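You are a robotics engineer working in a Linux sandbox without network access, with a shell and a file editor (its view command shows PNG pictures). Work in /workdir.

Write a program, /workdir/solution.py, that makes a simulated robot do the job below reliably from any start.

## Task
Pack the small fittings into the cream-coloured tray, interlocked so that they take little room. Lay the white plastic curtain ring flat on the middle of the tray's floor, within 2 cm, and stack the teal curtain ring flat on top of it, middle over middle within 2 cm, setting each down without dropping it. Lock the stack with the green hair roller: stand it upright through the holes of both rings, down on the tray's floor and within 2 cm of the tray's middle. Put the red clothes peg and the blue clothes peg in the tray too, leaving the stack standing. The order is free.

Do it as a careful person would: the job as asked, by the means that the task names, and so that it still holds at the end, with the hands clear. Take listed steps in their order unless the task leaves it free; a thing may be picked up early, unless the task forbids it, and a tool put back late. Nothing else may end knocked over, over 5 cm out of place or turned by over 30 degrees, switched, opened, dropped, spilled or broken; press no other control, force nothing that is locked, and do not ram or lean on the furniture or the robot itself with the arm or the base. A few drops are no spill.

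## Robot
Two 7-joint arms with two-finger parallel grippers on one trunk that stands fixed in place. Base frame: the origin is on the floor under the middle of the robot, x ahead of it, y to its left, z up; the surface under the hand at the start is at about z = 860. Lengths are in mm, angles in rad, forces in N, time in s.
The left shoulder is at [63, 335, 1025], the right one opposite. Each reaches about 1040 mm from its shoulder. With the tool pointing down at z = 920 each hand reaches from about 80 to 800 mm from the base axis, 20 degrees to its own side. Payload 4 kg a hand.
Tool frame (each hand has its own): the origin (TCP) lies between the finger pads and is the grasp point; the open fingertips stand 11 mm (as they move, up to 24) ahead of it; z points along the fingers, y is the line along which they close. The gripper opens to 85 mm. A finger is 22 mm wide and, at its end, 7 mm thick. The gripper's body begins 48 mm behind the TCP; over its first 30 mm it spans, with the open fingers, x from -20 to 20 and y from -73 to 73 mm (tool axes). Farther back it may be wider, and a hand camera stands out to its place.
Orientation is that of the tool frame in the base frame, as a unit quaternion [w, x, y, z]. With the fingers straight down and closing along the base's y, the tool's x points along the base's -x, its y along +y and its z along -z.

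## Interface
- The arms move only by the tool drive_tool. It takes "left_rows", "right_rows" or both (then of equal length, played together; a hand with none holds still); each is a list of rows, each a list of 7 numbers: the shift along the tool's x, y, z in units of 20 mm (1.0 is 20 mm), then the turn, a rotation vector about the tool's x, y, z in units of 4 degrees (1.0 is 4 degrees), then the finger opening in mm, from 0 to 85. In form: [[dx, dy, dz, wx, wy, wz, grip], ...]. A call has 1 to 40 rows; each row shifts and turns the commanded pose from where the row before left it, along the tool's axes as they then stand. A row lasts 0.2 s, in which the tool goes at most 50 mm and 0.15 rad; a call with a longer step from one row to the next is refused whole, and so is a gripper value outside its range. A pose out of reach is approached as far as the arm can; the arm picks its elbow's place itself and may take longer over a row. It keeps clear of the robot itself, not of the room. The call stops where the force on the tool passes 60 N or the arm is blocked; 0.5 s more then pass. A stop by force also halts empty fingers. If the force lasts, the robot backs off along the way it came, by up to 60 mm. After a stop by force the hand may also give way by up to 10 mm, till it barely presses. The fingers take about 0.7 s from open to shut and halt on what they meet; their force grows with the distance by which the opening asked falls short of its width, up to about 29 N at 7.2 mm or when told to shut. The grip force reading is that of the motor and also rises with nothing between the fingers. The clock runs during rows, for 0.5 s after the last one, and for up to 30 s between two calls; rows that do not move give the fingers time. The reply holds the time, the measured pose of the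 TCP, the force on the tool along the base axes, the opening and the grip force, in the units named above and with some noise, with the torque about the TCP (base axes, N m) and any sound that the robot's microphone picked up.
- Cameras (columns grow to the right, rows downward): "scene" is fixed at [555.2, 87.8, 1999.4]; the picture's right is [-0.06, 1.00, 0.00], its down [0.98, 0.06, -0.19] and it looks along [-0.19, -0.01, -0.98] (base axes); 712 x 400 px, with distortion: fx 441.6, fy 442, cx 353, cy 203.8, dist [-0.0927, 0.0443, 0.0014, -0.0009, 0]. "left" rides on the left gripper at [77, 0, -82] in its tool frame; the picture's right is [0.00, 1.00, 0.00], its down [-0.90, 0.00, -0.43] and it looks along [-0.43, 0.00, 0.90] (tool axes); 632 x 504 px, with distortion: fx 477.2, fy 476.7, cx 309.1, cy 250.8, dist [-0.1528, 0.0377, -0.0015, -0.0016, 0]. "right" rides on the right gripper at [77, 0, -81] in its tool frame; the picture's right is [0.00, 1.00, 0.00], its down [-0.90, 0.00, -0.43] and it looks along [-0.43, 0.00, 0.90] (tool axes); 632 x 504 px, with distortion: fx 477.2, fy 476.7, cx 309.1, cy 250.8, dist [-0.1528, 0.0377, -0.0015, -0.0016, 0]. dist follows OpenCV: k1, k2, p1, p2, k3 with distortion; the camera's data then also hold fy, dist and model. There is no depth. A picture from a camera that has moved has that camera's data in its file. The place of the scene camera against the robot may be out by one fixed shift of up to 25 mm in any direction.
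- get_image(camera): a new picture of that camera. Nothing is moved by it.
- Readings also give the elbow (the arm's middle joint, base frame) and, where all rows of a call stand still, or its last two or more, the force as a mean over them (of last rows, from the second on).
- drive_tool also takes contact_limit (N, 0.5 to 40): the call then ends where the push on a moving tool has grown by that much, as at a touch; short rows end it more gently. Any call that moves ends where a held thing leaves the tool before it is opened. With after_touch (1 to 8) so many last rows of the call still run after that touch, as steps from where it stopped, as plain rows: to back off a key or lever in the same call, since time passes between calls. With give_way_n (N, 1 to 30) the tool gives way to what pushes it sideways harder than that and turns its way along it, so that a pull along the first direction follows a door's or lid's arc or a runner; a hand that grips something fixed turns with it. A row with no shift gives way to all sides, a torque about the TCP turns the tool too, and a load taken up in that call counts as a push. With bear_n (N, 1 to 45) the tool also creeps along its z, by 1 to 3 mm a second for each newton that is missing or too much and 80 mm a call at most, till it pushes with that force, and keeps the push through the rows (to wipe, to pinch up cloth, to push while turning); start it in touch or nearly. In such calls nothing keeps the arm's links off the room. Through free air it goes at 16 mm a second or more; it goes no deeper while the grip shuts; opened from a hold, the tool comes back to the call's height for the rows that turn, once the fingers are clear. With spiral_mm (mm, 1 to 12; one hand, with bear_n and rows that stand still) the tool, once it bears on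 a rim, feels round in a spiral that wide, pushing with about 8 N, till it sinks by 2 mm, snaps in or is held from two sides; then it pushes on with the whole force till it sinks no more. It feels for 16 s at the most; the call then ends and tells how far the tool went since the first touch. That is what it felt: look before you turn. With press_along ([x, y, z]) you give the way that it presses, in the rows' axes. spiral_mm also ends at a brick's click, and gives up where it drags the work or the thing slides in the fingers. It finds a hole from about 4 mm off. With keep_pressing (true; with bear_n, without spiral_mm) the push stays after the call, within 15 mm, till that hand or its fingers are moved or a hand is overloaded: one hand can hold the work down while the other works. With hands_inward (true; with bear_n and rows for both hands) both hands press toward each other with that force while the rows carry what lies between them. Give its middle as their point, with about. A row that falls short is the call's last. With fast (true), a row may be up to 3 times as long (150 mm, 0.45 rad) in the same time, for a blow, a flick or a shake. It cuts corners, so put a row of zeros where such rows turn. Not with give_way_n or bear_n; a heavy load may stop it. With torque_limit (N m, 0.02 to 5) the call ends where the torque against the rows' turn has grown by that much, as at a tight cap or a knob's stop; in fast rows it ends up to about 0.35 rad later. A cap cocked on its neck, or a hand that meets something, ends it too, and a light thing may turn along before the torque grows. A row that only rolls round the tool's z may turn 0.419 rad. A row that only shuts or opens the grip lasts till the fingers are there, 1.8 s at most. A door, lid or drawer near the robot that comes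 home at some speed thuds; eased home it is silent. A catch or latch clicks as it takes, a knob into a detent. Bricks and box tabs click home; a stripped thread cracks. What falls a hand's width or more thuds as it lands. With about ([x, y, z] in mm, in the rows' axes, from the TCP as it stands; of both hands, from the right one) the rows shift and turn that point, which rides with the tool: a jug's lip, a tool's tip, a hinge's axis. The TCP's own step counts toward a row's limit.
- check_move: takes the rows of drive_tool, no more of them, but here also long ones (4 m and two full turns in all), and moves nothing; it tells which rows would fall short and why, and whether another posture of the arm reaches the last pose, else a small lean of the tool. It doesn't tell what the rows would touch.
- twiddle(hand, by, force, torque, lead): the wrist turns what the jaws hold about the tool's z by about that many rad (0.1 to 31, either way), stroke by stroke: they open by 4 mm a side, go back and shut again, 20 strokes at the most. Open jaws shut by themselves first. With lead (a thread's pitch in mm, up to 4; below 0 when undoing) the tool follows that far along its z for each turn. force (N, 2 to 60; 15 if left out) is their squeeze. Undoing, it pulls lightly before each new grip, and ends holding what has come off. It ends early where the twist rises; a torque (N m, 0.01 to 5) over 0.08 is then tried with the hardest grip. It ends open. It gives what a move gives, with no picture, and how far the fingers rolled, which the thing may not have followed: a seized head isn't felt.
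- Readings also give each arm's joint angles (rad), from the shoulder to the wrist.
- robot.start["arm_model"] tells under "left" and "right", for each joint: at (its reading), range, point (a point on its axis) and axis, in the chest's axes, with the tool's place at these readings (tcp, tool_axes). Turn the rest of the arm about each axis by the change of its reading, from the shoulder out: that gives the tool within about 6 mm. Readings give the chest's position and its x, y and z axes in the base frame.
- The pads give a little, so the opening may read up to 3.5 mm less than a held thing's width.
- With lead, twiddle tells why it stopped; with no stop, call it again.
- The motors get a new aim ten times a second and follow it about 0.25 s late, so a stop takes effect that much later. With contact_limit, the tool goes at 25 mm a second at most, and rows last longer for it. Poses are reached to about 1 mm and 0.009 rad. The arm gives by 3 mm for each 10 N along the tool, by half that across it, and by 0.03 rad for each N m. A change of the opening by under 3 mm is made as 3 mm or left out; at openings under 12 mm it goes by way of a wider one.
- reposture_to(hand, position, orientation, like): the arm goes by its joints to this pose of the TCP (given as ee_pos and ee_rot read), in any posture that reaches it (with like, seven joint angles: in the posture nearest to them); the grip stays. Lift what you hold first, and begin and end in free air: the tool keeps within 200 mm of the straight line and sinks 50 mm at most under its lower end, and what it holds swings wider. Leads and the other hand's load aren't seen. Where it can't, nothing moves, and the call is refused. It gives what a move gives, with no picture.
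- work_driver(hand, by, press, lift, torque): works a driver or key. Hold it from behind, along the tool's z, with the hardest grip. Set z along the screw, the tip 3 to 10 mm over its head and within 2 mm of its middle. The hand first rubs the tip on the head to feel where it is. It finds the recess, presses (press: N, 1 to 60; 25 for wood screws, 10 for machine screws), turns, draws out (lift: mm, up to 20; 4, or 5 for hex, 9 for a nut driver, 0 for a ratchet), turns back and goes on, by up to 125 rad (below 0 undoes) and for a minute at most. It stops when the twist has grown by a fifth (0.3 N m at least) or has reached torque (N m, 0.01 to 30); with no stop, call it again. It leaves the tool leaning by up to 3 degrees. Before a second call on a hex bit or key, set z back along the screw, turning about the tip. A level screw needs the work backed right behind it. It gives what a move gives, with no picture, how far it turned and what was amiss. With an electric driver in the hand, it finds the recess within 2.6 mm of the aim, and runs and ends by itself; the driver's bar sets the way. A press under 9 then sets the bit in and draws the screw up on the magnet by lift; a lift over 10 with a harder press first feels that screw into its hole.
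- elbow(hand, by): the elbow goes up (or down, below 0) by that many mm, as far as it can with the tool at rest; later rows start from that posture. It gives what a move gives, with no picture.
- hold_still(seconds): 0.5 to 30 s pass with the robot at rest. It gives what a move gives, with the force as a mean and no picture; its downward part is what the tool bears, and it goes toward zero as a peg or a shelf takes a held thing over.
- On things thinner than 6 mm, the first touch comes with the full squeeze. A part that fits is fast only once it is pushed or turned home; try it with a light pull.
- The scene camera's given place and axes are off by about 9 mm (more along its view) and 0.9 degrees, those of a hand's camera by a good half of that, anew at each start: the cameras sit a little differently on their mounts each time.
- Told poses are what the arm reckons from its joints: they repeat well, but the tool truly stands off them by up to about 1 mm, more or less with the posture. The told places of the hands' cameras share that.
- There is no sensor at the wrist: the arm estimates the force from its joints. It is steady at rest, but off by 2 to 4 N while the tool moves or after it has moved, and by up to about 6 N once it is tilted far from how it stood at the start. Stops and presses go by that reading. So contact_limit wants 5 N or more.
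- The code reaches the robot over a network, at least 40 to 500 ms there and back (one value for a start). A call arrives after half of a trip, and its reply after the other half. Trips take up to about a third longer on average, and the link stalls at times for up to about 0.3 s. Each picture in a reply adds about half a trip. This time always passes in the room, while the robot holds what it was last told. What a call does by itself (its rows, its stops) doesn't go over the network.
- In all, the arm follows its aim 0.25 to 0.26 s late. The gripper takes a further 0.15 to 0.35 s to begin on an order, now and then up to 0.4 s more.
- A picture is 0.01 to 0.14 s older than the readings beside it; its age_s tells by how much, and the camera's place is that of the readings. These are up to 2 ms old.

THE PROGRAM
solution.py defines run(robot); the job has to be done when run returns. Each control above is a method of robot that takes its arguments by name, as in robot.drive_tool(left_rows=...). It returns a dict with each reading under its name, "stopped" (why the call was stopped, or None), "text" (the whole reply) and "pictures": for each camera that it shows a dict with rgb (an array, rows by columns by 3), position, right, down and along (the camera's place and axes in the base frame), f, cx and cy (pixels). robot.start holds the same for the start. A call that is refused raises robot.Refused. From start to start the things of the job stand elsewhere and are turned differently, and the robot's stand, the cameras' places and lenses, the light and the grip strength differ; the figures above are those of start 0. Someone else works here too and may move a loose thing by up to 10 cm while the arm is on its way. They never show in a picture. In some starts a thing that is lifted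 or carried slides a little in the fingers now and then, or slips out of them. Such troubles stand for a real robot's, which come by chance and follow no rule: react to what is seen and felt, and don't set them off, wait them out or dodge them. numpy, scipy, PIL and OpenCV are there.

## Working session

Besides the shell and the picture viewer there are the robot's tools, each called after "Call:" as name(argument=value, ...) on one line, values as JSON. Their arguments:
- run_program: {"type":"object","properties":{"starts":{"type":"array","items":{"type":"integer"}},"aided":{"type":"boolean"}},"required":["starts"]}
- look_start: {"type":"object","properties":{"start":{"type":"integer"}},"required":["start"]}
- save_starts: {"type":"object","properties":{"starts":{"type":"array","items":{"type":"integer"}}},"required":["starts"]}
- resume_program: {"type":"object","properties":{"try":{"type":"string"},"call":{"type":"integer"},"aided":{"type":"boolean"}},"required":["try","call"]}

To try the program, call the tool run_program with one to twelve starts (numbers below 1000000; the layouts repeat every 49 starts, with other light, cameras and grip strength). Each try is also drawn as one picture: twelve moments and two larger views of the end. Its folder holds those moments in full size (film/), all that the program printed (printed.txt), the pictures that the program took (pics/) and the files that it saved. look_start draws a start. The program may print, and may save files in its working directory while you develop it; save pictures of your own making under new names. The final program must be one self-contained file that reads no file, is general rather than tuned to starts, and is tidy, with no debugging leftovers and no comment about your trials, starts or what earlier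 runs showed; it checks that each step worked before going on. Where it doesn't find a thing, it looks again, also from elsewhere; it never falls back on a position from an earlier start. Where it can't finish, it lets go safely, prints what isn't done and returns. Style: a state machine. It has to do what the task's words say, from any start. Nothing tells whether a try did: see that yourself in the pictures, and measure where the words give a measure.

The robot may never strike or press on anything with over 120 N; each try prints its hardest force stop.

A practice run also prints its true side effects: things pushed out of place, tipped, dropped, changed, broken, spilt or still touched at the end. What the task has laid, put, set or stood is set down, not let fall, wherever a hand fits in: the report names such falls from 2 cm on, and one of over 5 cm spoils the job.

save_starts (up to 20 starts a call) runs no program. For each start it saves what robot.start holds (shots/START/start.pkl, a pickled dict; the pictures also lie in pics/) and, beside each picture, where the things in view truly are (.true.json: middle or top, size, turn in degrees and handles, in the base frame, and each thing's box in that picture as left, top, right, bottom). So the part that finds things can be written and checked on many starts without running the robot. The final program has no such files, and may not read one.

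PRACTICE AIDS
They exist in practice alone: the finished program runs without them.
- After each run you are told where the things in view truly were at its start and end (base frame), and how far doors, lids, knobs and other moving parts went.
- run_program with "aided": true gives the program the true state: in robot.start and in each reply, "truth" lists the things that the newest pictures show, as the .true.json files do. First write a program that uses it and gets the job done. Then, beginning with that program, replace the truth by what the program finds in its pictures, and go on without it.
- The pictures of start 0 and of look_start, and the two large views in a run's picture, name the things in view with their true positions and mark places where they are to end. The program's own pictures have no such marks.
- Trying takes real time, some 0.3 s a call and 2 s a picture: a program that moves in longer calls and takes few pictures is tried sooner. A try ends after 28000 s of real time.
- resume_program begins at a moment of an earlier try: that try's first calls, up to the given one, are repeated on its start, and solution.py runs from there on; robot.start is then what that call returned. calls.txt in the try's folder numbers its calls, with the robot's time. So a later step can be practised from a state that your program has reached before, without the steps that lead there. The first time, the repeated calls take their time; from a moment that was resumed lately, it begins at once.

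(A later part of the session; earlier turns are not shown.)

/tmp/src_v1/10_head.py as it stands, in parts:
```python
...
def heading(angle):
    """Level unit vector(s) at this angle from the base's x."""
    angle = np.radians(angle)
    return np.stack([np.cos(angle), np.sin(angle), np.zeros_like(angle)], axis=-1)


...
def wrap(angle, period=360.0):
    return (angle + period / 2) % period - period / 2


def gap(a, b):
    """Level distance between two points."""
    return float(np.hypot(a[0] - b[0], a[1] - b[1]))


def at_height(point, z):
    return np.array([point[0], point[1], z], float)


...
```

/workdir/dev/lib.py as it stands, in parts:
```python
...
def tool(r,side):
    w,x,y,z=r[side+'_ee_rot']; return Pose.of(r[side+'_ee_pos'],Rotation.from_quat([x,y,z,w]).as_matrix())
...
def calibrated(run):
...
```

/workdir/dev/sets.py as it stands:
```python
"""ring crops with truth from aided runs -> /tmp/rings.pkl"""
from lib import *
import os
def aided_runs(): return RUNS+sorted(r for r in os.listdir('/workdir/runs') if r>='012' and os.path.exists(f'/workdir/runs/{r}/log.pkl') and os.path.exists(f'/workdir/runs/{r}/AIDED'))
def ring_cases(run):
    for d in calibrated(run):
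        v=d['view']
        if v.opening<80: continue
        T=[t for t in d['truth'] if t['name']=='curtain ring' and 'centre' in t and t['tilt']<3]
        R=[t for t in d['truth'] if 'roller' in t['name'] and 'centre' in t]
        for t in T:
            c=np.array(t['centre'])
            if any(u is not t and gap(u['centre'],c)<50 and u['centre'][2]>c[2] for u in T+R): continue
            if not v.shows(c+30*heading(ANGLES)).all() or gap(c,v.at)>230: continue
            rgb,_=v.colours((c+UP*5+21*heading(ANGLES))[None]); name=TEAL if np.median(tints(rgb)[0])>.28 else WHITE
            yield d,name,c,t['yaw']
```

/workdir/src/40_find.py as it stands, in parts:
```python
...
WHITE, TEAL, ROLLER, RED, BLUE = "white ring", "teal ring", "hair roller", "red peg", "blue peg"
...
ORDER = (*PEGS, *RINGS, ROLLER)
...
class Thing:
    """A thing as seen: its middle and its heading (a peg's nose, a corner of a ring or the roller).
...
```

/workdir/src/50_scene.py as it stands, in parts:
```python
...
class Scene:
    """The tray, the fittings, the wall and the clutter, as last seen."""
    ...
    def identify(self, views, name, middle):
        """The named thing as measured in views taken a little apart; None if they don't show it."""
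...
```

```bash
cd /workdir && cat > dev/idtest.py <<'E'
"""identify() on every recorded scan against the truth"""
from sets import *
from collections import Counter
import sys
def scans(o):
    for a,b,c in zip(o,o[1:],o[2:]):
        va,vb,vc=a['view'],b['view'],c['view']
        if a['side']==b['side']==c['side'] and abs(gap(va.tool.at,vb.tool.at)-30)<3 and abs(gap(va.tool.at,vc.tool.at)-30)<3 and va.tool.at[2]>1100: yield a,[va,vb,vc]
KIND={WHITE:'curtain ring',TEAL:'curtain ring',RED:'clothes peg',BLUE:'clothes peg',ROLLER:'hair roller'}
for run in sys.argv[1:]:
    seen=set(); E={k:[] for k in ORDER}
    for d,V in scans(calibrated(run)):
        T=[t for t in d['truth'] if 'centre' in t]; mid=V[0].tool.at+60*heading(V[0].tool.yaw)
        key=(d['side'],round(V[0].tool.yaw/20),str([t['centre'] for t in T if gap(t['centre'],mid)<120]))
        if key in seen: continue
        seen.add(key)
        sc=Scene(); tr=[t for t in T if t['name']=='sorting tray']
        sc.tray=Thing('tray',at_height(tr[0]['centre'],864),tr[0]['yaw']) if tr else Thing('tray',np.array([0,2000,864.]))
        got={n:sc.identify(V,n,mid) for n in ORDER}; used=[]
        for n,g in got.items():
            if not g: continue
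            t=min([t for t in T if t['name']==KIND[n]],key=lambda t:np.linalg.norm(g.at-t['centre']),default=None)
            e=g.at-t['centre'] if t else np.array([99,99,99]); used.append(t)
            dy=wrap(g.yaw-t['yaw'],{ROLLER:22.5,WHITE:60,TEAL:60}.get(n,360)) if t else 0
            if np.linalg.norm(e[:2])>7 or abs(e[2])>6 or g.fallen or (abs(dy)>4 and n!=ROLLER): print(run,d['i'],'ODD',n,g.at.round(),e.round(1),round(dy),g.fallen,round(g.score,2))
            else: E[n].append([*e,dy])
        for t in T:
            c=np.array(t['centre'])
            if t['name'] in KIND.values() and gap(c,mid)<110 and not any(t is u for u in used) and not any(u['name'] in KIND.values() and gap(u['centre'],c)<10 and u['centre'][2]>c[2]+5 and u['name']=='curtain ring' for u in T): print(run,d['i'],'MISS',t['name'],c)
    print(run,' '.join(f"{n[:4]}:{len(e)} z{np.abs(np.array(e)[:,2]).max():.1f} a{np.abs(np.array(e)[:,3]).max():.1f}" for n,e in E.items() if e))
E
(dev/py dev/idtest.py 012_start0 012_start12 > /tmp/o1 &) ; dev/py dev/idtest.py 012_start6 012_start25; sleep 20; cat /tmp/o1
```

```text
012_start6 132 ODD white ring [445. -41. 870.] [-2.5  1.7  0. ] 20 True 0.44
012_start6 220 ODD white ring [451. -43. 870.] [3.7 0.3 0. ] 20 True 0.21
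012_start6 298 ODD white ring [448. -46. 877.] [ 1.1 -0.7 -4.5] -27 False 0.15
012_start6 328 ODD white ring [446. -35. 870.] [-0.8 10.7  0. ] -30 True 0.21
012_start6 343 ODD white ring [446. -35. 870.] [-0.5 11.2  0. ] -30 True 0.18
012_start6 352 ODD white ring [452. -44. 870.] [5.2 1.6 0. ] -30 True 0.2
012_start6 413 ODD white ring [458. -29. 870.] [-2.5  3.3  0. ] 3 True 0.28
012_start6 420 ODD white ring [444. -37. 870.] [ -5.1   7.6 -12. ] 27 True 0.24
012_start6 420 MISS curtain ring [461. -32. 870.]
012_start6 457 ODD white ring [460. -26. 870.] [-1.2  5.7  0. ] 3 True 0.22
012_start6 red :26 z1.0 a1.5 blue:25 z1.0 a1.6 whit:16 z5.7 a2.1 teal:22 z5.9 a2.1
012_start25 red :7 z1.0 a0.9 blue:6 z1.0 a1.3 whit:2 z2.0 a0.2 teal:4 z0.9 a1.8 hair:4 z1.7 a1.3
012_start0 167 ODD white ring [386.  23. 870.] [-13.2   4.5   0. ] 20 True 0.31
012_start0 192 ODD white ring [386.  22. 870.] [-11.3   3.5   0. ] 18 True 0.34
012_start0 red :7 z1.0 a1.7 blue:6 z1.0 a1.1 whit:3 z2.4 a0.6 teal:4 z1.7 a1.9 hair:2 z1.2 a5.4
012_start12 379 ODD white ring [304.  53. 883.] [0.  1.1 0.8] 4 False 0.17
012_start12 417 ODD white ring [301.  55. 870.] [-3.2  1.9  0. ] -1 True 0.44
012_start12 red :20 z3.0 a1.2 blue:17 z1.0 a0.7 whit:7 z4.8 a3.3 teal:15 z3.5 a1.5 hair:4 z2.5 a0.9
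```

```bash
cd /workdir; ls; ls runs; wc -l src/*; cat dev/build.sh; cat dev/rec.py
```

```text
__pycache__
dev
pics
runs
shots
solution.py
src
start0
view
003_start0
004_start0
005_start0
006_start0
007_start0
008_start12
008_start6
009_start12
010_start12
010_start15
010_start18
010_start23
010_start25
010_start8
011_start0
011_start25
012_start0
012_start12
012_start25
012_start6
   56 src/10_head.py
  167 src/20_arm.py
  162 src/30_view.py
  376 src/40_find.py
  140 src/50_scene.py
  188 src/60_hand.py
  555 src/70_job.py
 1644 total
#!/bin/bash
cd /workdir; cat src/*.py > solution.py
[ "$1" = rec ] && cat dev/rec.py >> solution.py
[ -n "$2" ] && cat "$2" >> solution.py
python3 -m py_compile solution.py && wc -l solution.py


import pickle as _pickle
_run = run
class _Recorder:
    def __init__(self, robot):
        self._r = robot; self.start = robot.start; self.Refused = robot.Refused; self.log = []
    def __getattr__(self, name):
        def call(**kw):
            try: reply = getattr(self._r, name)(**kw)
            except self.Refused as e:
                self.log.append((name, kw, {"refused": str(e), "pictures": {}}, globals().get("TAG"))); raise
            slim = {k: v for k, v in reply.items() if k not in ("pictures", "text")}
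            if name != "get_image": slim.pop("truth", None); slim["tail"] = reply["text"][-260:]
            slim["pictures"] = {c: {k: (v if k != "rgb" else cv2.imencode(".png", v)[1]) for k, v in p.items()} for c, p in reply.get("pictures", {}).items()}
            self.log.append((name, kw, slim, globals().get("TAG")))
            return reply
        return call
def run(robot):
    rec = _Recorder(robot); _REC.append(rec)
    try: _run(rec)
    finally:
        start = {k: v for k, v in robot.start.items() if k != "pictures"}
        _pickle.dump((start, rec.log), open("log.pkl", "wb"))
np.set_printoptions(precision=1, suppress=True)
def _short(x):
    if isinstance(x, Thing): return f"<{x.name} {x.at} y{x.yaw:.0f} s{x.score:.2f}{' fallen' if x.fallen else ''}>"
    if isinstance(x, Pose): return f"({x.at} y{wrap(x.yaw):.0f} p{x.pitch:.0f} r{x.roll:.0f})"
    if isinstance(x, Grasp): return f"{_short(x.thing)} {_short(x.pose)} o{x.opening:.0f} room{x.room:.0f}"
    if isinstance(x, float): return f"{x:.2f}"
    if isinstance(x, set): return "missing="+",".join(x) if x else ""
    return str(x)
_DEBUG = []; _REC = []
def debug(*a):
    global TAG
    if isinstance(a[0], str) and a[0].isupper(): TAG = a
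    _DEBUG.append(f"[{len(_REC[0].log) if _REC else 0}] " + " ".join(map(_short, a)))
    if _REC: open("debug.txt", "w").write("\n".join(_DEBUG) + "\n")
```

```bash
cd /workdir; cat src/10_head.py src/20_arm.py src/30_view.py
```

```text
"""Pack two curtain rings, a hair roller and two clothes pegs into a tray.

The pegs go to the two ends of the tray first, then the rings are stacked in its
middle and the roller is stood through them.  Everything is found with the hand
cameras.  Lengths are in mm and angles in degrees, in the robot's base frame.
"""
from copy import copy
from dataclasses import dataclass, replace
from enum import Enum, auto
from functools import cached_property
from itertools import combinations, product

import cv2
import numpy as np
from scipy import ndimage
from scipy.optimize import least_squares, minimize
from scipy.spatial import cKDTree
from scipy.spatial.transform import Rotation

TABLE = 860.0
UP = np.array([0.0, 0.0, 1.0])


class Trouble(Exception):
    """A step did not work out; the state machine looks again and starts it anew."""


def heading(angle):
    """Level unit vector(s) at this angle from the base's x."""
    angle = np.radians(angle)
    return np.stack([np.cos(angle), np.sin(angle), np.zeros_like(angle)], axis=-1)


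def bearing(vector):
    return float(np.degrees(np.arctan2(vector[1], vector[0])))


def wrap(angle, period=360.0):
    return (angle + period / 2) % period - period / 2


def gap(a, b):
    """Level distance between two points."""
    return float(np.hypot(a[0] - b[0], a[1] - b[1]))


def at_height(point, z):
    return np.array([point[0], point[1], z], float)


def unit(vectors):
    return vectors / np.linalg.norm(vectors, axis=-1, keepdims=True)


def turn(yaw, pitch=0.0, roll=0.0):
    return Rotation.from_euler("ZYX", [yaw, pitch, roll], degrees=True).as_matrix()


# ---------------------------------------------------------------- moving the arms

TOOL_DOWN = np.diag([-1.0, 1.0, -1.0])
UPPER_ARM, FOREARM, WRIST_TO_TCP = 421.0, 314.0, 310.0
TWIST_MARGIN = 25.0
ROW_TURN = 8.0
TOUCH = 6.0
OPEN = 85.0


@dataclass(frozen=True)
class Pose:
    """A tool pose: at zero angles it points down with its camera looking along x."""
    at: np.ndarray
    yaw: float
    pitch: float = 0.0
    roll: float = 0.0

    @cached_property
    def axes(self):
        return turn(self.yaw, self.pitch, self.roll) @ TOOL_DOWN

    @staticmethod
    def of(at, axes):
        angles = Rotation.from_matrix(axes @ TOOL_DOWN).as_euler("ZYX", degrees=True)
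        return Pose(np.array(at, float), *map(float, angles))

    def shifted(self, by):
        return replace(self, at=self.at + by)

    def raised_to(self, z):
        return replace(self, at=at_height(self.at, z))


def tip_lead(opening):
    """How far the fingertips, which swing on a linkage, stand ahead of the TCP."""
    link = 57.15
    return 24.3 - link + np.sqrt(link ** 2 - (opening / 2 - 5.1) ** 2)


class Arm:
    """One arm with its gripper; keeps track of the pose that it was last told."""

    def __init__(self, robot, side):
        self.robot, self.side = robot, side
        self.reading = robot.start
        model = robot.start["arm_model"][side]
        self.shoulder = np.add(robot.start["chest position"], model["point"][1])
        self.twist_sign = -np.sign(np.dot(model["axis"][6], model["tool_axes"][2]))
        self.swing_sign = np.sign(model["axis"][0][2])
        self.aim = self.pose
        self.grip = OPEN

    @property
    def pose(self):
        w, x, y, z = self.reading[self.side + "_ee_rot"]
        return Pose.of(self.reading[self.side + "_ee_pos"], Rotation.from_quat([x, y, z, w]).as_matrix())

    @property
    def width(self):
        return self.reading[self.side + "_width"]

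    @property
    def joints(self):
        return np.array(self.reading[self.side + "_joint angles"])

    def twist(self, pose):
        """The hand's yaw against the arm's direction; the last joint ends at 0 and 360."""
        return (pose.yaw - bearing(pose.at - self.shoulder)) % 360

    def reaches(self, pose):
        """Whether the arm takes this pose elbow up, with its joints off their ends."""
        x, _, z = pose.axes.T
        line = pose.at - WRIST_TO_TCP * z - self.shoulder
        length = np.linalg.norm(line)
        if not 265 < length < UPPER_ARM + FOREARM - 15:
            return False
        along = (UPPER_ARM ** 2 - FOREARM ** 2 + length ** 2) / (2 * length)
        across = unit(np.cross(np.cross(line, UP), line))
        forearm = unit(line * (1 - along / length) - across * np.sqrt(UPPER_ARM ** 2 - along ** 2))
        end_stop = unit(z * (forearm @ z) - forearm)
        return (0.3 < np.arccos(forearm @ z) < 1.95
                and x @ end_stop < np.cos(np.radians(TWIST_MARGIN))
                and TWIST_MARGIN <= self.twist(pose) <= 360 - TWIST_MARGIN)

    def path(self, start, goal, step, twist=None):
        """Poses along a straight line, turning the way that the last joint allows."""
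        first = self.twist(start) if twist is None else twist
        last = self.twist(goal)
        if abs(wrap(goal.yaw - start.yaw)) < 1 and gap(start.at, goal.at) < 1:
            last = first + wrap(last - first)
        count = max(1, int(np.ceil(np.linalg.norm(goal.at - start.at) / step)))
        while True:
            poses = [start]
            for s in np.arange(1, count + 1) / count:
                at = start.at + s * (goal.at - start.at)
                poses.append(Pose(at, bearing(at - self.shoulder) + first + s * (last - first),
                                  start.pitch + s * (goal.pitch - start.pitch),
                                  start.roll + s * (goal.roll - start.roll)))
            turns = np.diff([(p.yaw, p.pitch, p.roll) for p in poses], axis=0)
            if abs(last - first) / count < 30 and np.abs(wrap(turns)).sum(axis=1).max() < ROW_TURN:
                return poses[1:]
            count += 1

    def go(self, *goals, step=40.0, grip=None, touch=None):
        """Move through the goals.  With touch (N), return whether a touch ended the move."""
        if grip is not None:
            self.grip = float(grip)
        joint = 180 + self.twist_sign * np.degrees(self.joints[6])
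        poses = self.path(self.aim, goals[0], step, joint + wrap(self.twist(self.aim) - joint))
        for start, goal in zip(goals, goals[1:]):
            poses += self.path(start, goal, step)
        for first in range(0, len(poses), 40):
            if self.follow(poses[first:first + 40], touch):
                return True
        return False

    def follow(self, poses, touch):
        start, rows = self.aim, []
        for before, after in zip([start] + poses, poses):
            shift = before.axes.T @ (after.at - before.at) / 20
            spin = Rotation.from_matrix(before.axes.T @ after.axes).as_rotvec(degrees=True) / 4
            rows.append([*shift.tolist(), *spin.tolist(), self.grip])
        self.drive(rows, **({"contact_limit": touch} if touch else {}))
        here, goal, stopped = self.pose, poses[-1], self.reading["stopped"]
        if stopped and touch and "as much as was asked" in stopped:
            line = unit(goal.at - start.at)
            self.aim = replace(goal, at=start.at + line * ((here.at - start.at) @ line))
            return True
        slant = Rotation.from_matrix(here.axes @ goal.axes.T).as_rotvec(degrees=True)
        if stopped or np.linalg.norm(here.at - goal.at) > 5 or np.linalg.norm(slant) > 3:
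            self.aim = here
            raise Trouble(stopped or f"the {self.side} arm fell short of its aim")
        # Over long moves the readings correct what drift there is in the told pose.
        trust = 0.3 if np.linalg.norm(goal.at - start.at) > 25 and not touch else 0.0
        self.aim = Pose.of(goal.at + trust * (here.at - goal.at),
                           Rotation.from_rotvec(trust * slant, degrees=True).as_matrix() @ goal.axes)
        return False

    def drive(self, rows, **options):
        try:
            self.reading = self.robot.drive_tool(**{self.side + "_rows": rows}, **options)
        except self.robot.Refused as refusal:
            raise Trouble(f"a move was refused: {refusal}") from refusal

    def straighten(self):
        """Undo the elbow's sideways drift, which would bring it near the wall.  Needs free air."""
        try:
            if abs(self.joints[2]) > 0.7:
                self.reading = self.robot.elbow(hand=self.side, by=80)
            if abs(self.joints[2]) > 0.3:
                like = self.joints
                like[0] = self.swing_sign * np.radians(bearing(self.aim.at - self.shoulder))
                like[[2, 4]] = 0.0
                like[6] = self.twist_sign * np.radians(self.twist(self.aim) - 180)
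                self.reading = self.robot.reposture_to(
                    hand=self.side, position=self.aim.at.tolist(), like=like.tolist(),
                    orientation=Rotation.from_matrix(self.aim.axes).as_quat()[[3, 0, 1, 2]].tolist())
        except self.robot.Refused:
            return

        self.grip = float(opening)
        self.drive([[0.0] * 6 + [self.grip]] * 2)
        return self.width


# ---------------------------------------------------------------- the hand cameras

class View:
    """A hand camera's picture, with the camera's place and the part that the fingers leave free."""

    def __init__(self, picture, tool, opening, mount, table_colour):
        self.rgb = np.asarray(picture["rgb"], np.float32) + 8
        self.table_colour = table_colour
        self.focal = np.array([picture["f"], picture.get("fy", picture["f"])])
        self.middle = np.array([picture["cx"], picture["cy"]])
        self.dist = np.array(picture.get("dist", np.zeros(5)), float)
        self.told_at = np.array(picture["position"], float)
        self.told_axes = Rotation.from_matrix(
            np.array([picture["right"], picture["down"], picture["along"]]).T).as_matrix()
        self.tool, self.opening = tool, opening
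        self.remount(mount)

    def remount(self, mount):
        """Correct the told place by a shift (mm) and a turn (degrees) in the camera's axes."""
        self.at = self.told_at + self.told_axes @ mount[:3]
        self.axes = self.told_axes @ Rotation.from_rotvec(mount[3:], degrees=True).as_matrix()

    def seen_from(self, origin, axes):
        """The same view in the frame of a thing."""
        view = copy(self)
        view.at, view.axes = (self.at - origin) @ axes, axes.T @ self.axes
        view.tool = Pose.of((self.tool.at - origin) @ axes, axes.T @ self.tool.axes)
        return view

    def pixels(self, points):
        local = (points - self.at) @ self.axes
        depth = np.maximum(local[..., 2], 1.0)
        x, y = np.clip(local[..., 0] / depth, -1.2, 1.2), np.clip(local[..., 1] / depth, -1.2, 1.2)
        k1, k2, p1, p2, k3 = self.dist
        r = x * x + y * y
        bulge = 1 + r * (k1 + r * (k2 + r * k3))
        return self.middle + self.focal * np.stack([x * bulge + 2 * p1 * x * y + p2 * (r + 2 * x * x),
                                                    y * bulge + 2 * p2 * x * y + p1 * (r + 2 * y * y)], -1)

    def shows(self, points, pixels=None):
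        """Whether the points lie in the picture and not behind the fingers."""
        pixels = self.pixels(points) if pixels is None else pixels
        inside = ((pixels > 2) & (pixels < np.array(self.rgb.shape[1::-1]) - 3)).all(-1)
        camera = (self.at - self.tool.at) @ self.tool.axes
        ray = (points - self.at) @ self.tool.axes
        at_tips = camera + ray * ((tip_lead(self.opening) + 3 - camera[2]) / np.maximum(ray[..., 2:], 1e-6))
        return inside & ((at_tips[..., 0] > 13) | (np.abs(at_tips[..., 1]) < self.opening / 2 - 2))

    def colours(self, points):
        """The colours toward a 2-d array of points, as multiples of the table's, and where they are valid."""
        pixels = self.pixels(points)
        rgb = cv2.remap(self.rgb, pixels.astype(np.float32), None, cv2.INTER_LINEAR,
                        borderMode=cv2.BORDER_REPLICATE)
        return rgb / self.table_colour, self.shows(points, pixels)

    def onto(self, points, z):
        """Where the sight lines through the points meet a height."""
        ray = points - self.at
        return self.at + ray * ((z - self.at[2]) / ray[..., 2])[..., None]

    def spot(self, z=TABLE):
        """The middle of what the picture shows at a height."""
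        return self.onto(self.at + self.axes @ [0.0, -0.18, 1.0], z)


class Sheet:
    """A level square grid onto which pictures are laid; rows go along x, columns along y."""

    def __init__(self, middle, half, step):
        self.step, self.count = step, 2 * int(half / step) + 1
        self.corner = np.array(middle[:2], float) - step * (self.count // 2)

    def points(self, z):
        return self.point(np.moveaxis(np.indices((self.count, self.count)), 0, -1), z)

    def point(self, cells, z):
        level = self.corner + self.step * np.asarray(cells, float)
        return np.concatenate([level, np.full(level.shape[:-1] + (1,), z)], -1)

    def cells(self, points):
        return (points[..., :2] - self.corner) / self.step


def blur(image, sigma):
    return cv2.GaussianBlur(image, (0, 0), sigma)


def grain(rgb, fine=0.8, coarse=4.0):
    """The fine pattern of a surface, freed from light and shade."""
    light = np.log(rgb.mean(-1))
    return np.clip(blur(light, fine) - blur(light, coarse), -0.05, 0.05)


def peak(scores):
    """The place of a score map's top, finer than a cell, or None where it is on the border."""
    cell = np.array(np.unravel_index(np.argmax(scores), scores.shape))
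    if (cell == 0).any() or (cell == np.array(scores.shape) - 1).any():
        return None
    around = scores[cell[0] - 1:cell[0] + 2, cell[1] - 1:cell[1] + 2]
    return cell + [(a - c) / (2 * (a - 2 * b + c) - 1e-9) for a, b, c in (around[:, 1], around[1])]


def matching_spots(first, second, slack, patch=18):
    """Pairs of table points at which two views show the same bit of the table's grain."""
    sheet = Sheet((first.spot() + second.spot()) / 2, 260, 1.0)
    (one, seen_one), (two, seen_two) = (v.colours(sheet.points(TABLE)) for v in (first, second))
    one, two = grain(one), grain(two)
    wide = patch + slack
    both = ndimage.minimum_filter(seen_one, 2 * patch + 1, mode="constant") & \
        ndimage.minimum_filter(seen_two, 2 * wide + 1, mode="constant")
    pairs = []
    for i, j in np.argwhere(both[::24, ::24]) * 24:
        if min(i, j) < wide or max(i, j) >= sheet.count - wide:
            continue
        scores = cv2.matchTemplate(two[i - wide:i + wide + 1, j - wide:j + wide + 1],
                                   one[i - patch:i + patch + 1, j - patch:j + patch + 1], cv2.TM_CCOEFF_NORMED)
        top = peak(scores)
        if top is not None and scores.max() > 0.45:
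            pairs.append(sheet.point([(i, j), top - slack + (i, j)], TABLE))
    return np.reshape(pairs, (-1, 2, 3))


def find_mount(views):
    """How a camera truly sits on its hand: so that all its views agree on the table's grain.

    Returns the correction and how many matches bear it out."""
    mount, agreeing = np.zeros(6), 0
    for slack in (22, 5):
        sights = []
        for i, j in combinations(range(len(views)), 2):
            pairs = matching_spots(views[i], views[j], slack)
            sights.append([(k, (pairs[:, n] - views[k].at) @ views[k].axes) for n, k in enumerate((i, j))])

        def misfit(unknown):
            sway = unknown[6:].reshape(-1, 3)
            for view in views:
                view.remount(unknown[:6])
            met = [[views[k].onto(views[k].at + rays @ views[k].axes.T, TABLE) + sway[k] * [1, 1, 0]
                    for k, rays in sight] for sight in sights]
            shrinking = (views[0].at[2] - TABLE) / (views[0].told_at[2] - TABLE)
            apart = np.concatenate([(a - b)[:, :2] for a, b in met]) / shrinking
            return np.r_[apart.ravel(), unknown[:3] / 30, unknown[3:6] / 3, sway.ravel() / 3]

        unknown = np.r_[mount, np.zeros(3 * len(views))]
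        for scale in (3.0, 0.3):
            unknown = least_squares(misfit, unknown, loss="cauchy", f_scale=scale, max_nfev=30).x
        apart = misfit(unknown)[:-len(unknown)].reshape(-1, 2)
        mount, agreeing = unknown[:6], int((np.linalg.norm(apart, axis=1) < 0.6).sum())
    return mount, agreeing


def find_table_colour(views):
    """The colour that most of the table has in a camera's pictures."""
    seen = []
    for view in views:
        rgb, valid = view.colours(Sheet(view.spot(), 130, 4.0).points(TABLE))
        seen.append(rgb[valid] * view.table_colour)
    logs = np.log(np.concatenate(seen))
    light = logs.mean(-1, keepdims=True)
    return np.exp(np.median(logs - light, axis=0) + np.median(light)).astype(np.float32)
```

```bash
cd /workdir; cat src/40_find.py
```

```text
# ---------------------------------------------------------------- finding the things

WHITE, TEAL, ROLLER, RED, BLUE = "white ring", "teal ring", "hair roller", "red peg", "blue peg"
RINGS, PEGS = (WHITE, TEAL), (RED, BLUE)
ORDER = (*PEGS, *RINGS, ROLLER)

# Each colour against the table's, as log(green / red) + i log(blue / green).
TINTS = {WHITE: 0.09 + 0.16j, TEAL: 0.52 + 0.06j, ROLLER: 0.28 - 0.21j, RED: -0.95 - 0.07j, BLUE: 0.25 + 0.42j}
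RING_RADIUS, RING_TUBE, RING_HEIGHT, RING_FACETS = 20.7, 6.0, 12.0, 14
ROLLER_RADIUS, ROLLER_BORE, ROLLER_HEIGHT, ROLLER_FACETS = 13.8, 7.4, 62.0, 16
PEG_LENGTH, PEG_HEIGHT = 72.0, 12.0
TRAY_RIM, TRAY_HALF, TRAY_FLOOR = TABLE + 45, np.array([82.0, 97.0]), TABLE + 4


@dataclass(frozen=True)
class Thing:
    """A thing as seen: its middle and its heading (a peg's nose, a corner of a ring or the roller).

    A fallen roller lies on its side, a fallen ring aslant on something.  Exact ones were measured closely."""
    name: str
    at: np.ndarray
    yaw: float = 0.0
    score: float = 0.0
    fallen: bool = False
    exact: bool = False


def tints(rgb):
    """Greenness, blueness and lightness."""
    red, green, blue = np.moveaxis(np.log(rgb), -1, 0)
    return green - red, blue - green, (red + green + blue) / 3


def likeness(rgb, name):
    """How fully colours are a thing's own (1 at full), with or without the cast of the light round about."""
    green, blue, _ = tints(rgb)
    cast = [cv2.medianBlur(np.rint(np.clip(part, -0.3, 0.3) * 200 + 60).astype(np.uint8), 81) / 200 - 0.3
            for part in (green, blue)]
    ratios = np.array([green + 1j * blue, green - cast[0] + 1j * (blue - cast[1])]) / TINTS[name]
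    return (ratios.real - np.abs(ratios.imag)).max(0)


def around(image, radius, count=16):
    """For each cell, the image's values at points on a circle round it."""
    pad = int(radius) + 1
    padded = np.pad(image, pad)
    steps = np.rint(radius * heading(np.arange(count) * 360 / count)[:, :2]).astype(int) + pad
    return np.array([padded[i:i + image.shape[0], j:j + image.shape[1]] for i, j in steps])


def summits(scores, least, apart):
    cells = np.argwhere((scores > least) & (scores == ndimage.maximum_filter(scores, apart)))
    return sorted(map(tuple, cells), key=lambda cell: -scores[cell])[:4]


def spot_rings(view, sheet, name, z):
    """Bands of the ring's size and colour that stand out both inward and outward."""
    rgb, seen = view.colours(sheet.points(z))
    rgb = blur(rgb, 1.2)
    green, blue, light = tints(rgb)
    feature = green if name == TEAL else 0.5 * light + blue
    inner, band, outer = (around(feature, radius) for radius in (10.0, RING_RADIUS, 31.5))
    contrast = np.minimum(band - outer, band - inner + 0.15) * around(seen, 31.5)
    scores = np.sort(contrast, axis=0)[4] + 0.3 * contrast.mean(0)
    like = likeness(rgb, name)
    coloured = around((like > 0.35) & (like < 2.3), RING_RADIUS).mean(0) > 0.55
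    return [Thing(name, sheet.point(cell, z), score=float(scores[cell]))
            for cell in summits(scores * coloured, 0.14, 15)]


def spot_standing_rollers(view, sheet, top):
    """Green discs of the roller's size with a black bore."""
    rgb, seen = view.colours(sheet.points(top))
    rgb = blur(rgb, 0.8)
    light, face = tints(rgb)[2], (ROLLER_RADIUS + ROLLER_BORE) / 2
    contrast = np.sort(around(light, face), axis=0)[2] - around(light, 4.5).max(0)
    coloured = around((likeness(rgb, ROLLER) > 0.35) & seen, face).mean(0) > 0.7
    return [Thing(ROLLER, sheet.point(cell, top - ROLLER_HEIGHT / 2), score=float(contrast[cell]))
            for cell in summits(contrast * coloured, 0.5, 15)]


def long_shape(name):
    """The length of a peg or a lying roller, and its half widths at the tail and at the nose."""
    return (ROLLER_HEIGHT, 13.5, 13.5) if name == ROLLER else (PEG_LENGTH, 9.0, 4.5)


def patch_round(image, sheet, thing):
    """An image's values round a long thing, in rows from its tail to its nose."""
    points = thing.at + np.dstack(np.mgrid[-50:51, -28:29]) @ heading(np.array([thing.yaw, thing.yaw + 90]))
    return ndimage.map_coordinates(image, np.moveaxis(sheet.cells(points), -1, 0), order=1, mode="nearest")


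def rate_long_thing(like, light, sheet, thing):
    """Head a guess the way that its outline fits best, and score the fit; a peg's taper counts extra."""
    length, tail, nose = long_shape(thing.name)
    along, across = np.mgrid[-50:51, -28:29]
    inside = np.minimum(length / 2 - np.abs(along), np.interp(along, (-length / 2, length / 2), (tail, nose)) - abs(across))
    shape, patch = np.clip(inside / 4 + 0.7, 0, 1).ravel(), patch_round(like, sheet, thing).ravel()
    ahead, behind = np.corrcoef(shape, patch)[0, 1], np.corrcoef(shape[::-1], patch)[0, 1]
    if max(ahead, behind) < 0.75 or np.median(patch_round(light, sheet, thing)[inside < -4]) < -1.3:
        return thing
    return replace(thing, yaw=thing.yaw + 180 * (behind > ahead), score=max(ahead, behind) + 2 * abs(ahead - behind))


def spot_long_things(view, sheet, name, z):
    """Patches of a peg's or a lying roller's colour and shape."""
    rgb, seen = view.colours(sheet.points(z))
    rgb = blur(rgb, 0.7)
    light = tints(rgb)[2]
    like = likeness(rgb, name) * seen * ndimage.binary_dilation(light > -2.1, iterations=3)
    border = ~ndimage.binary_erosion(seen, iterations=3)
    length, tail, _ = long_shape(name)
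    things = []
    for least in (0.15, 0.3, 0.55):
        labels, _ = ndimage.label(ndimage.binary_closing(like > least, iterations=2))
        for label in np.setdiff1d(np.flatnonzero(np.bincount(labels.ravel()) > 400), np.r_[0, labels[border]]):
            points = sheet.point(np.argwhere(labels == label), z)
            middle = points.mean(0)
            way = np.linalg.eigh(np.cov(points.T))[1][:, -1]
            ends = np.percentile((points - middle) @ way, [0.5, 99.5])
            sides = np.percentile((points - middle) @ np.cross(UP, way), [1, 99])
            if -9 < np.ptp(ends) - length < 18 and np.ptp(sides) < 2 * tail + 12:
                guess = Thing(name, middle + way * ends.mean(), bearing(way), fallen=name == ROLLER)
                things.append(rate_long_thing(np.clip(like / least - 0.5, 0, 1), light, sheet, guess))
    things = sorted((thing for thing in things if thing.score), key=lambda thing: -thing.score)
    return [thing for i, thing in enumerate(things) if all(gap(thing.at, other.at) > 20 for other in things[:i])]


def spot(view, name, middle, half, base=TABLE):
    """Whatever looks like the named thing in a square round a point, lying at a height."""
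    sheet = Sheet(middle, half, 1.0)
    if name in RINGS:
        return spot_rings(view, sheet, name, base + RING_HEIGHT / 2)
    if name in PEGS:
        return spot_long_things(view, sheet, name, base + PEG_HEIGHT / 2 + 1)
    return spot_standing_rollers(view, sheet, base + ROLLER_HEIGHT) or spot_long_things(view, sheet, name, base + 12)


# Outlines are traced along lines that cross them, and fitted with a circle.

ANGLES = np.arange(0.0, 360.0, 1.5)
FEATURES = {WHITE: lambda rgb: rgb[..., 2] - 0.8 * rgb[..., 0],
            TEAL: lambda rgb: rgb[..., 1] - rgb[..., 0],
            "dark": lambda rgb: -rgb[..., :2].mean(-1)}


def trace(view, feature, middle, radius, tube, reach, either_way=False):
    """How far outside the outline of a level hoop the edge lies, all round.

    Returns the outward directions, the distances and the edges' strengths."""
    spine = middle + radius * heading(ANGLES)
    outward = unit(np.cross(spine - view.at, heading(ANGLES + 90)))
    offsets = np.linspace(-reach, reach, 41)
    rgb, seen = view.colours(spine[:, None] + outward[:, None] * (tube + offsets)[:, None])
    pixel = np.linalg.norm(middle - view.at) / view.focal[0]
    fall = -ndimage.gaussian_filter(feature(rgb), (1.0, pixel * 20 / reach), (0, 1), mode=("wrap", "nearest"))
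    fall = np.abs(fall) if either_way else fall
    strength = fall.max(1)
    weights = np.maximum(fall - 0.6 * strength[:, None], 0) * (np.abs(offsets - offsets[fall.argmax(1), None]) < 4 * pixel)
    return outward, weights @ offsets / (weights.sum(1) + 1e-9), np.maximum(strength, 0) * seen.all(1)


def robust_fit(design, distance, sure, reach):
    """A linear fit to traced edges that heeds stray ones less and less; returns it with its errors."""
    weights = sure
    for scale in (0.5 * reach, 0.25 * reach, 0.12 * reach, 0.12 * reach):
        weighted = design.T * weights
        change = np.linalg.solve(weighted @ design + 1e-3 * np.eye(design.shape[1]), weighted @ distance)
        error = distance - design @ change
        weights = sure / (1 + (error / scale) ** 2)
    return change, error


@dataclass(frozen=True)
class Circle:
    middle: np.ndarray
    corner: float
    swell: float
    share: float


def fit_circle(views, feature, middle, radius, tube=0.0, facets=0, reaches=(4.0, 2.0, 1.5)):
    """Fit a round outline; its height too where there are several views.

    A faceted outline also gives the bearing of one of its corners.  The share tells
    how much of the whole outline was found where the fit has it."""
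    middle, swell, free = np.array(middle, float), 0.0, 3 if len(views) > 1 else 2
    ripple = np.tile(heading(facets * ANGLES)[:, :2] * bool(facets), (len(views), 1))
    for reach in reaches:
        outward, distance, strength = map(np.concatenate, zip(
            *(trace(view, feature, middle, radius + swell, tube, reach) for view in views)))
        sure = np.minimum(strength / (np.percentile(strength, 80) + 1e-9), 1) ** 2
        change, error = robust_fit(np.c_[outward[:, :free], np.ones(len(outward)), ripple], distance, sure, reach)
        middle[:free] += change[:free]
        swell += change[free]
    share = float(np.mean((np.abs(error) < 0.5) & (sure > 0.1)))
    return Circle(middle, bearing(change[-2:]) / max(facets, 1), float(swell), share)


def seam_depths(view, feature, middle, corners):
    """How much a ring's colour gives way at each corner of its outline; its gap lies at one of them."""
    lifts = np.radians(np.linspace(0, 65, 8))[:, None, None]
    angles = np.arange(0.0, 360.0, 0.5)
    skin = middle + (RING_RADIUS + RING_TUBE * np.cos(lifts)) * heading(angles) + RING_TUBE * np.sin(lifts) * UP
    rgb, seen = view.colours(skin)
    colour = ndimage.gaussian_filter1d(feature(rgb), 1.2, mode="wrap")
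    dip = (np.minimum(np.roll(colour, 8, 1), np.roll(colour, -8, 1)) - colour) * seen / np.percentile(colour, 75)
    dip = ndimage.maximum_filter1d(np.sort(dip, axis=0)[-4:].mean(0), 11, mode="wrap")
    return dip[(corners * 2).astype(int) % len(angles)]


def measure(views, thing):
    """Measure a ring or a standing roller exactly; None where its outline isn't there.

    A ring is six-sided to the touch, with a corner at its gap; where that is faint, a known heading decides."""
    if thing.name in RINGS:
        feature = FEATURES[thing.name]
        ring = fit_circle(views, feature, thing.at, RING_RADIUS, RING_TUBE, RING_FACETS, (7.0, 4.0, 2.0, 1.5))
        if ring.share < 0.4 or abs(ring.swell) > 1.5:
            return None
        corners = (ring.corner + np.arange(RING_FACETS) * 360 / RING_FACETS) % 360
        odds = np.mean([seam_depths(view, feature, ring.middle, corners) for view in views], axis=0)
        odds -= thing.exact * 0.15 * np.minimum(np.abs(wrap(corners - thing.yaw, 60)) / 7, 1) ** 2
        return replace(thing, at=ring.middle, yaw=float(corners[odds.argmax()]), exact=True)
    bore = fit_circle(views, FEATURES["dark"], thing.at + UP * ROLLER_HEIGHT / 2, ROLLER_BORE)
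    if bore.share < 0.6 or abs(bore.swell) > 1.2:
        return None
    rim = fit_circle(views[-1:], FEATURES["dark"], bore.middle, ROLLER_RADIUS, 0, ROLLER_FACETS, reaches=(1.2,))
    yaw = thing.yaw + wrap(rim.corner - thing.yaw, 360 / ROLLER_FACETS)
    return replace(thing, at=bore.middle - UP * ROLLER_HEIGHT / 2, yaw=yaw, exact=True)


def fit_held_roller(view, foot, axes):
    """Settle a guess of the held roller onto its foot's near edge, its head's far edge and its bore.

    It may have slid and swung between the pads.  Returns the share of the edges found, the foot and the axes."""
    for reach in (4.0, 3.0, 1.5, 1.2):
        local = view.seen_from(foot, axes)
        near, hinge = heading(ANGLES) @ unit(at_height(local.at, 0)), local.tool.axes[:, 1]
        edges = []
        for z, radius, arc, either_way in ((0.0, ROLLER_RADIUS, near > 0.2, False),
                                           (ROLLER_HEIGHT, ROLLER_RADIUS, near < -0.75, True),
                                           (ROLLER_HEIGHT, ROLLER_BORE, near > -2, False)):
            outward, distance, strength = trace(local, FEATURES["dark"], UP * z, radius, 0, reach, either_way)
            swing = np.cross(hinge, UP * z + radius * heading(ANGLES) - local.tool.at) * np.radians(1)
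            sure = np.minimum(strength / (np.percentile(strength[arc], 60) + 1e-9), 1) ** 2 / arc.sum()
            edges.append(np.c_[outward, (outward * swing).sum(1), distance, sure][arc])
        table = np.concatenate(edges)
        change, _ = robust_fit(table[:, :4], table[:, 4], table[:, 5], reach)
        spin = Rotation.from_rotvec(view.tool.axes[:, 1] * change[3], degrees=True).as_matrix()
        foot, axes = view.tool.at + spin @ (foot - view.tool.at) + axes @ change[:3], spin @ axes
    near, far, bore = (np.mean(np.abs(edge[:, 4] - edge[:, :4] @ change) < 0.35) for edge in edges)
    return 0.45 * near + 0.2 * far + 0.35 * bore, foot, axes


def locate_held_roller(view, foot, axes):
    """The held roller's foot and axes in the tool's frame, from a guess of them; None if it isn't made out."""
    view, tool = copy(view), view.tool
    view.opening = OPEN
    share, foot, axes = max((fit_held_roller(view, tool.at + tool.axes @ foot + ahead * heading(tool.yaw) - down * UP,
                                             tool.axes @ axes)
                             for ahead, down in product((0, 4, -4, 8, -8), (0, 5, 10))), key=lambda fit: fit[0])
    debug("held", share)
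    return ((foot - tool.at) @ tool.axes, tool.axes.T @ axes) if share > 0.72 else None


# The tray is known by its light rim.

def tray_outline(middle, yaw):
    """Points along the straight parts of the rim, side by side."""
    steps = np.linspace(-0.85, 0.85, 40)
    ones = np.ones_like(steps)
    level = np.array([np.c_[ones, steps], np.c_[steps, ones], np.c_[-ones, steps], np.c_[steps, -ones]]) * TRAY_HALF
    return at_height(middle, TRAY_RIM) + level @ heading(np.array([yaw, yaw + 90.0]))


def rim_map(views, sheet):
    """How much like a thin light line at the rim's height, and like the tray's floor, each cell is."""
    lines, floors, counts = np.zeros((3, sheet.count, sheet.count), np.float32)
    for view in views:
        rgb, seen = view.colours(sheet.points(TRAY_RIM))
        green, blue, light = tints(blur(rgb, 1.6 / sheet.step))
        xx, yy, xy = (cv2.Sobel(light, -1, i, j) / (2 * sheet.step) ** 2 for i, j in ((2, 0), (0, 2), (1, 1)))
        seen = ndimage.binary_erosion(seen, iterations=3)
        lines += seen * np.tanh(np.maximum(np.hypot((xx - yy) / 2, xy) - (xx + yy) / 2, 0) / 0.025)
        floors += seen * (np.hypot(green - 0.03, blue + 0.15) < 0.1)
        counts += seen
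    return lines / np.maximum(counts, 1), floors / np.maximum(counts, 1), counts > 0


def fit_tray(views, tray):
    """Settle a guess onto the rim; None unless the rim is seen there on sides that cross."""
    sheet = Sheet(tray.at, 150, 1.0)
    lines, _, seen = rim_map(views, sheet)

    def along_rim(image, place):
        cells = sheet.cells(tray_outline(place, place[2]))
        return ndimage.map_coordinates(image, np.moveaxis(cells, -1, 0), order=1)

    place = np.r_[tray.at[:2], tray.yaw]
    for sigma in (2.5, 1.0):
        soft = blur(lines, sigma)
        place = minimize(lambda p: -along_rim(soft, p).sum(), place, method="Nelder-Mead", options={
            "initial_simplex": np.vstack([place, place + sigma * np.eye(3)]), "xatol": 0.05, "fatol": 0.05}).x
    visible = along_rim(seen.astype(np.float32), place) > 0.99
    found = (along_rim(lines, place) > 0.35) & visible
    sides = found.mean(1)
    if found.sum() < 0.75 * visible.sum() or min(sides[::2].max(), sides[1::2].max()) < 0.3:
        return None
    return Thing("tray", at_height(place, TRAY_FLOOR), float(place[2]), float(found.mean()))


def find_tray(views, middle, half):
    """Search a square round a point for the tray."""
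    sheet, stamp = Sheet(middle, half, 2.0), Sheet((0, 0), 130, 2.0)
    lines, floors, _ = rim_map(views, sheet)
    lines = blur(ndimage.maximum_filter(lines, 2), 0.8)
    guesses = []
    for yaw in np.arange(0.0, 180.0, 3.0):
        rim = np.zeros((stamp.count, stamp.count), np.float32)
        rim[tuple(np.rint(stamp.cells(tray_outline((0, 0), yaw))).astype(int).reshape(-1, 2).T)] = 1
        floor = (np.abs(stamp.points(0) @ turn(yaw))[..., :2] < TRAY_HALF - 6).all(-1).astype(np.float32)
        scores = sum(cv2.filter2D(image, -1, weight * kernel / kernel.sum(), borderType=cv2.BORDER_CONSTANT)
                     for image, kernel, weight in ((lines, rim, 1.0), (floors, floor, 0.5)))
        cell = np.unravel_index(scores.argmax(), scores.shape)
        guesses.append(Thing("tray", sheet.point(cell, TRAY_FLOOR), yaw, float(scores[cell])))
    best = max(guesses, key=lambda guess: guess.score)
    return fit_tray(views, best) if best.score > 0.6 else None


# What stands in the hands' way.

def find_wall(first, second):
    """The y of the wall on the right: just past where two views cease to agree on the table's grain."""
    xs, ys = np.arange(270.0, 520.0), np.arange(-800.0, -440.0)
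    points = np.stack(np.broadcast_arrays(xs, ys[:, None], TABLE), -1)
    (one, seen_one), (two, seen_two) = first.colours(points), second.colours(points)
    seen = seen_one & seen_two
    one, two = (np.sign(g - cv2.blur(g, (21, 1))) * seen for g in (grain(one), grain(two)))
    agreement = ndimage.uniform_filter1d((one * two).sum(1) / np.maximum(seen.sum(1), 60), 5)
    table = ndimage.binary_opening(agreement > 0.45 * np.percentile(agreement, 85), iterations=6)
    return float(ys[table.argmax()]) - 15 if table.any() else None


def relief(views, middle, half=175):
    """Points on what stands above the table, from views taken a little apart at one height.

    Also returns the points at which the table is bare."""
    sheet, first = Sheet(middle, half, 1.0), views[0]
    layers = []
    for view in views:
        rgb, seen = view.colours(sheet.points(TABLE))
        logs = np.log(rgb)
        layers.append(np.dstack([np.tanh((blur(logs, 0.8) - blur(logs, 5.0)) / 0.06), seen]).astype(np.float32))
    slides = [(view.at - first.at)[:2] / sheet.step for view in views[1:]]
    stretches = np.arange(-24, 45) / np.linalg.norm(slides[0])
    costs = np.zeros((len(stretches), sheet.count, sheet.count), np.float32)
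    for cost, stretch in zip(costs, stretches):
        for layer, (down, right) in zip(layers[1:], slides):
            moved = cv2.warpAffine(layer, np.array([[1, 0, right * stretch], [0, 1, down * stretch]]), layer.shape[:2])
            both = cv2.blur(moved[..., 3] * layers[0][..., 3], (9, 9)) > 0.999
            cost += np.where(both, blur(np.abs(moved - layers[0])[..., :3].mean(-1), 2.5) / len(slides), np.inf)
    known = np.isfinite(costs)
    usual = np.where(known, costs, 0).sum(0) / np.maximum(known.sum(0), 1)
    best = costs.argmin(0)
    rivals = np.where(np.abs(np.arange(len(costs))[:, None, None] - best) > 2, costs, np.inf).min(0)
    sure = (costs.min(0) < np.minimum(0.6 * usual, 0.8 * rivals)) & (usual > 0.2) & known[stretches == 0][0]
    heights = TABLE + (first.at[2] - TABLE) * stretches[best] / (1 + stretches[best])
    steady = ndimage.maximum_filter(best, 3) - ndimage.minimum_filter(best, 3) <= 2
    raised = ndimage.binary_opening(sure & steady & (heights > TABLE + 16), np.ones((3, 3)))
    labels, _ = ndimage.label(raised)
    raised &= np.bincount(labels.ravel())[labels] > np.where(heights > TABLE + 75, 100, 40)
    points = first.onto(sheet.points(TABLE), heights)
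    return points[raised], points[sure & (np.abs(heights - TABLE) < 16)]
```

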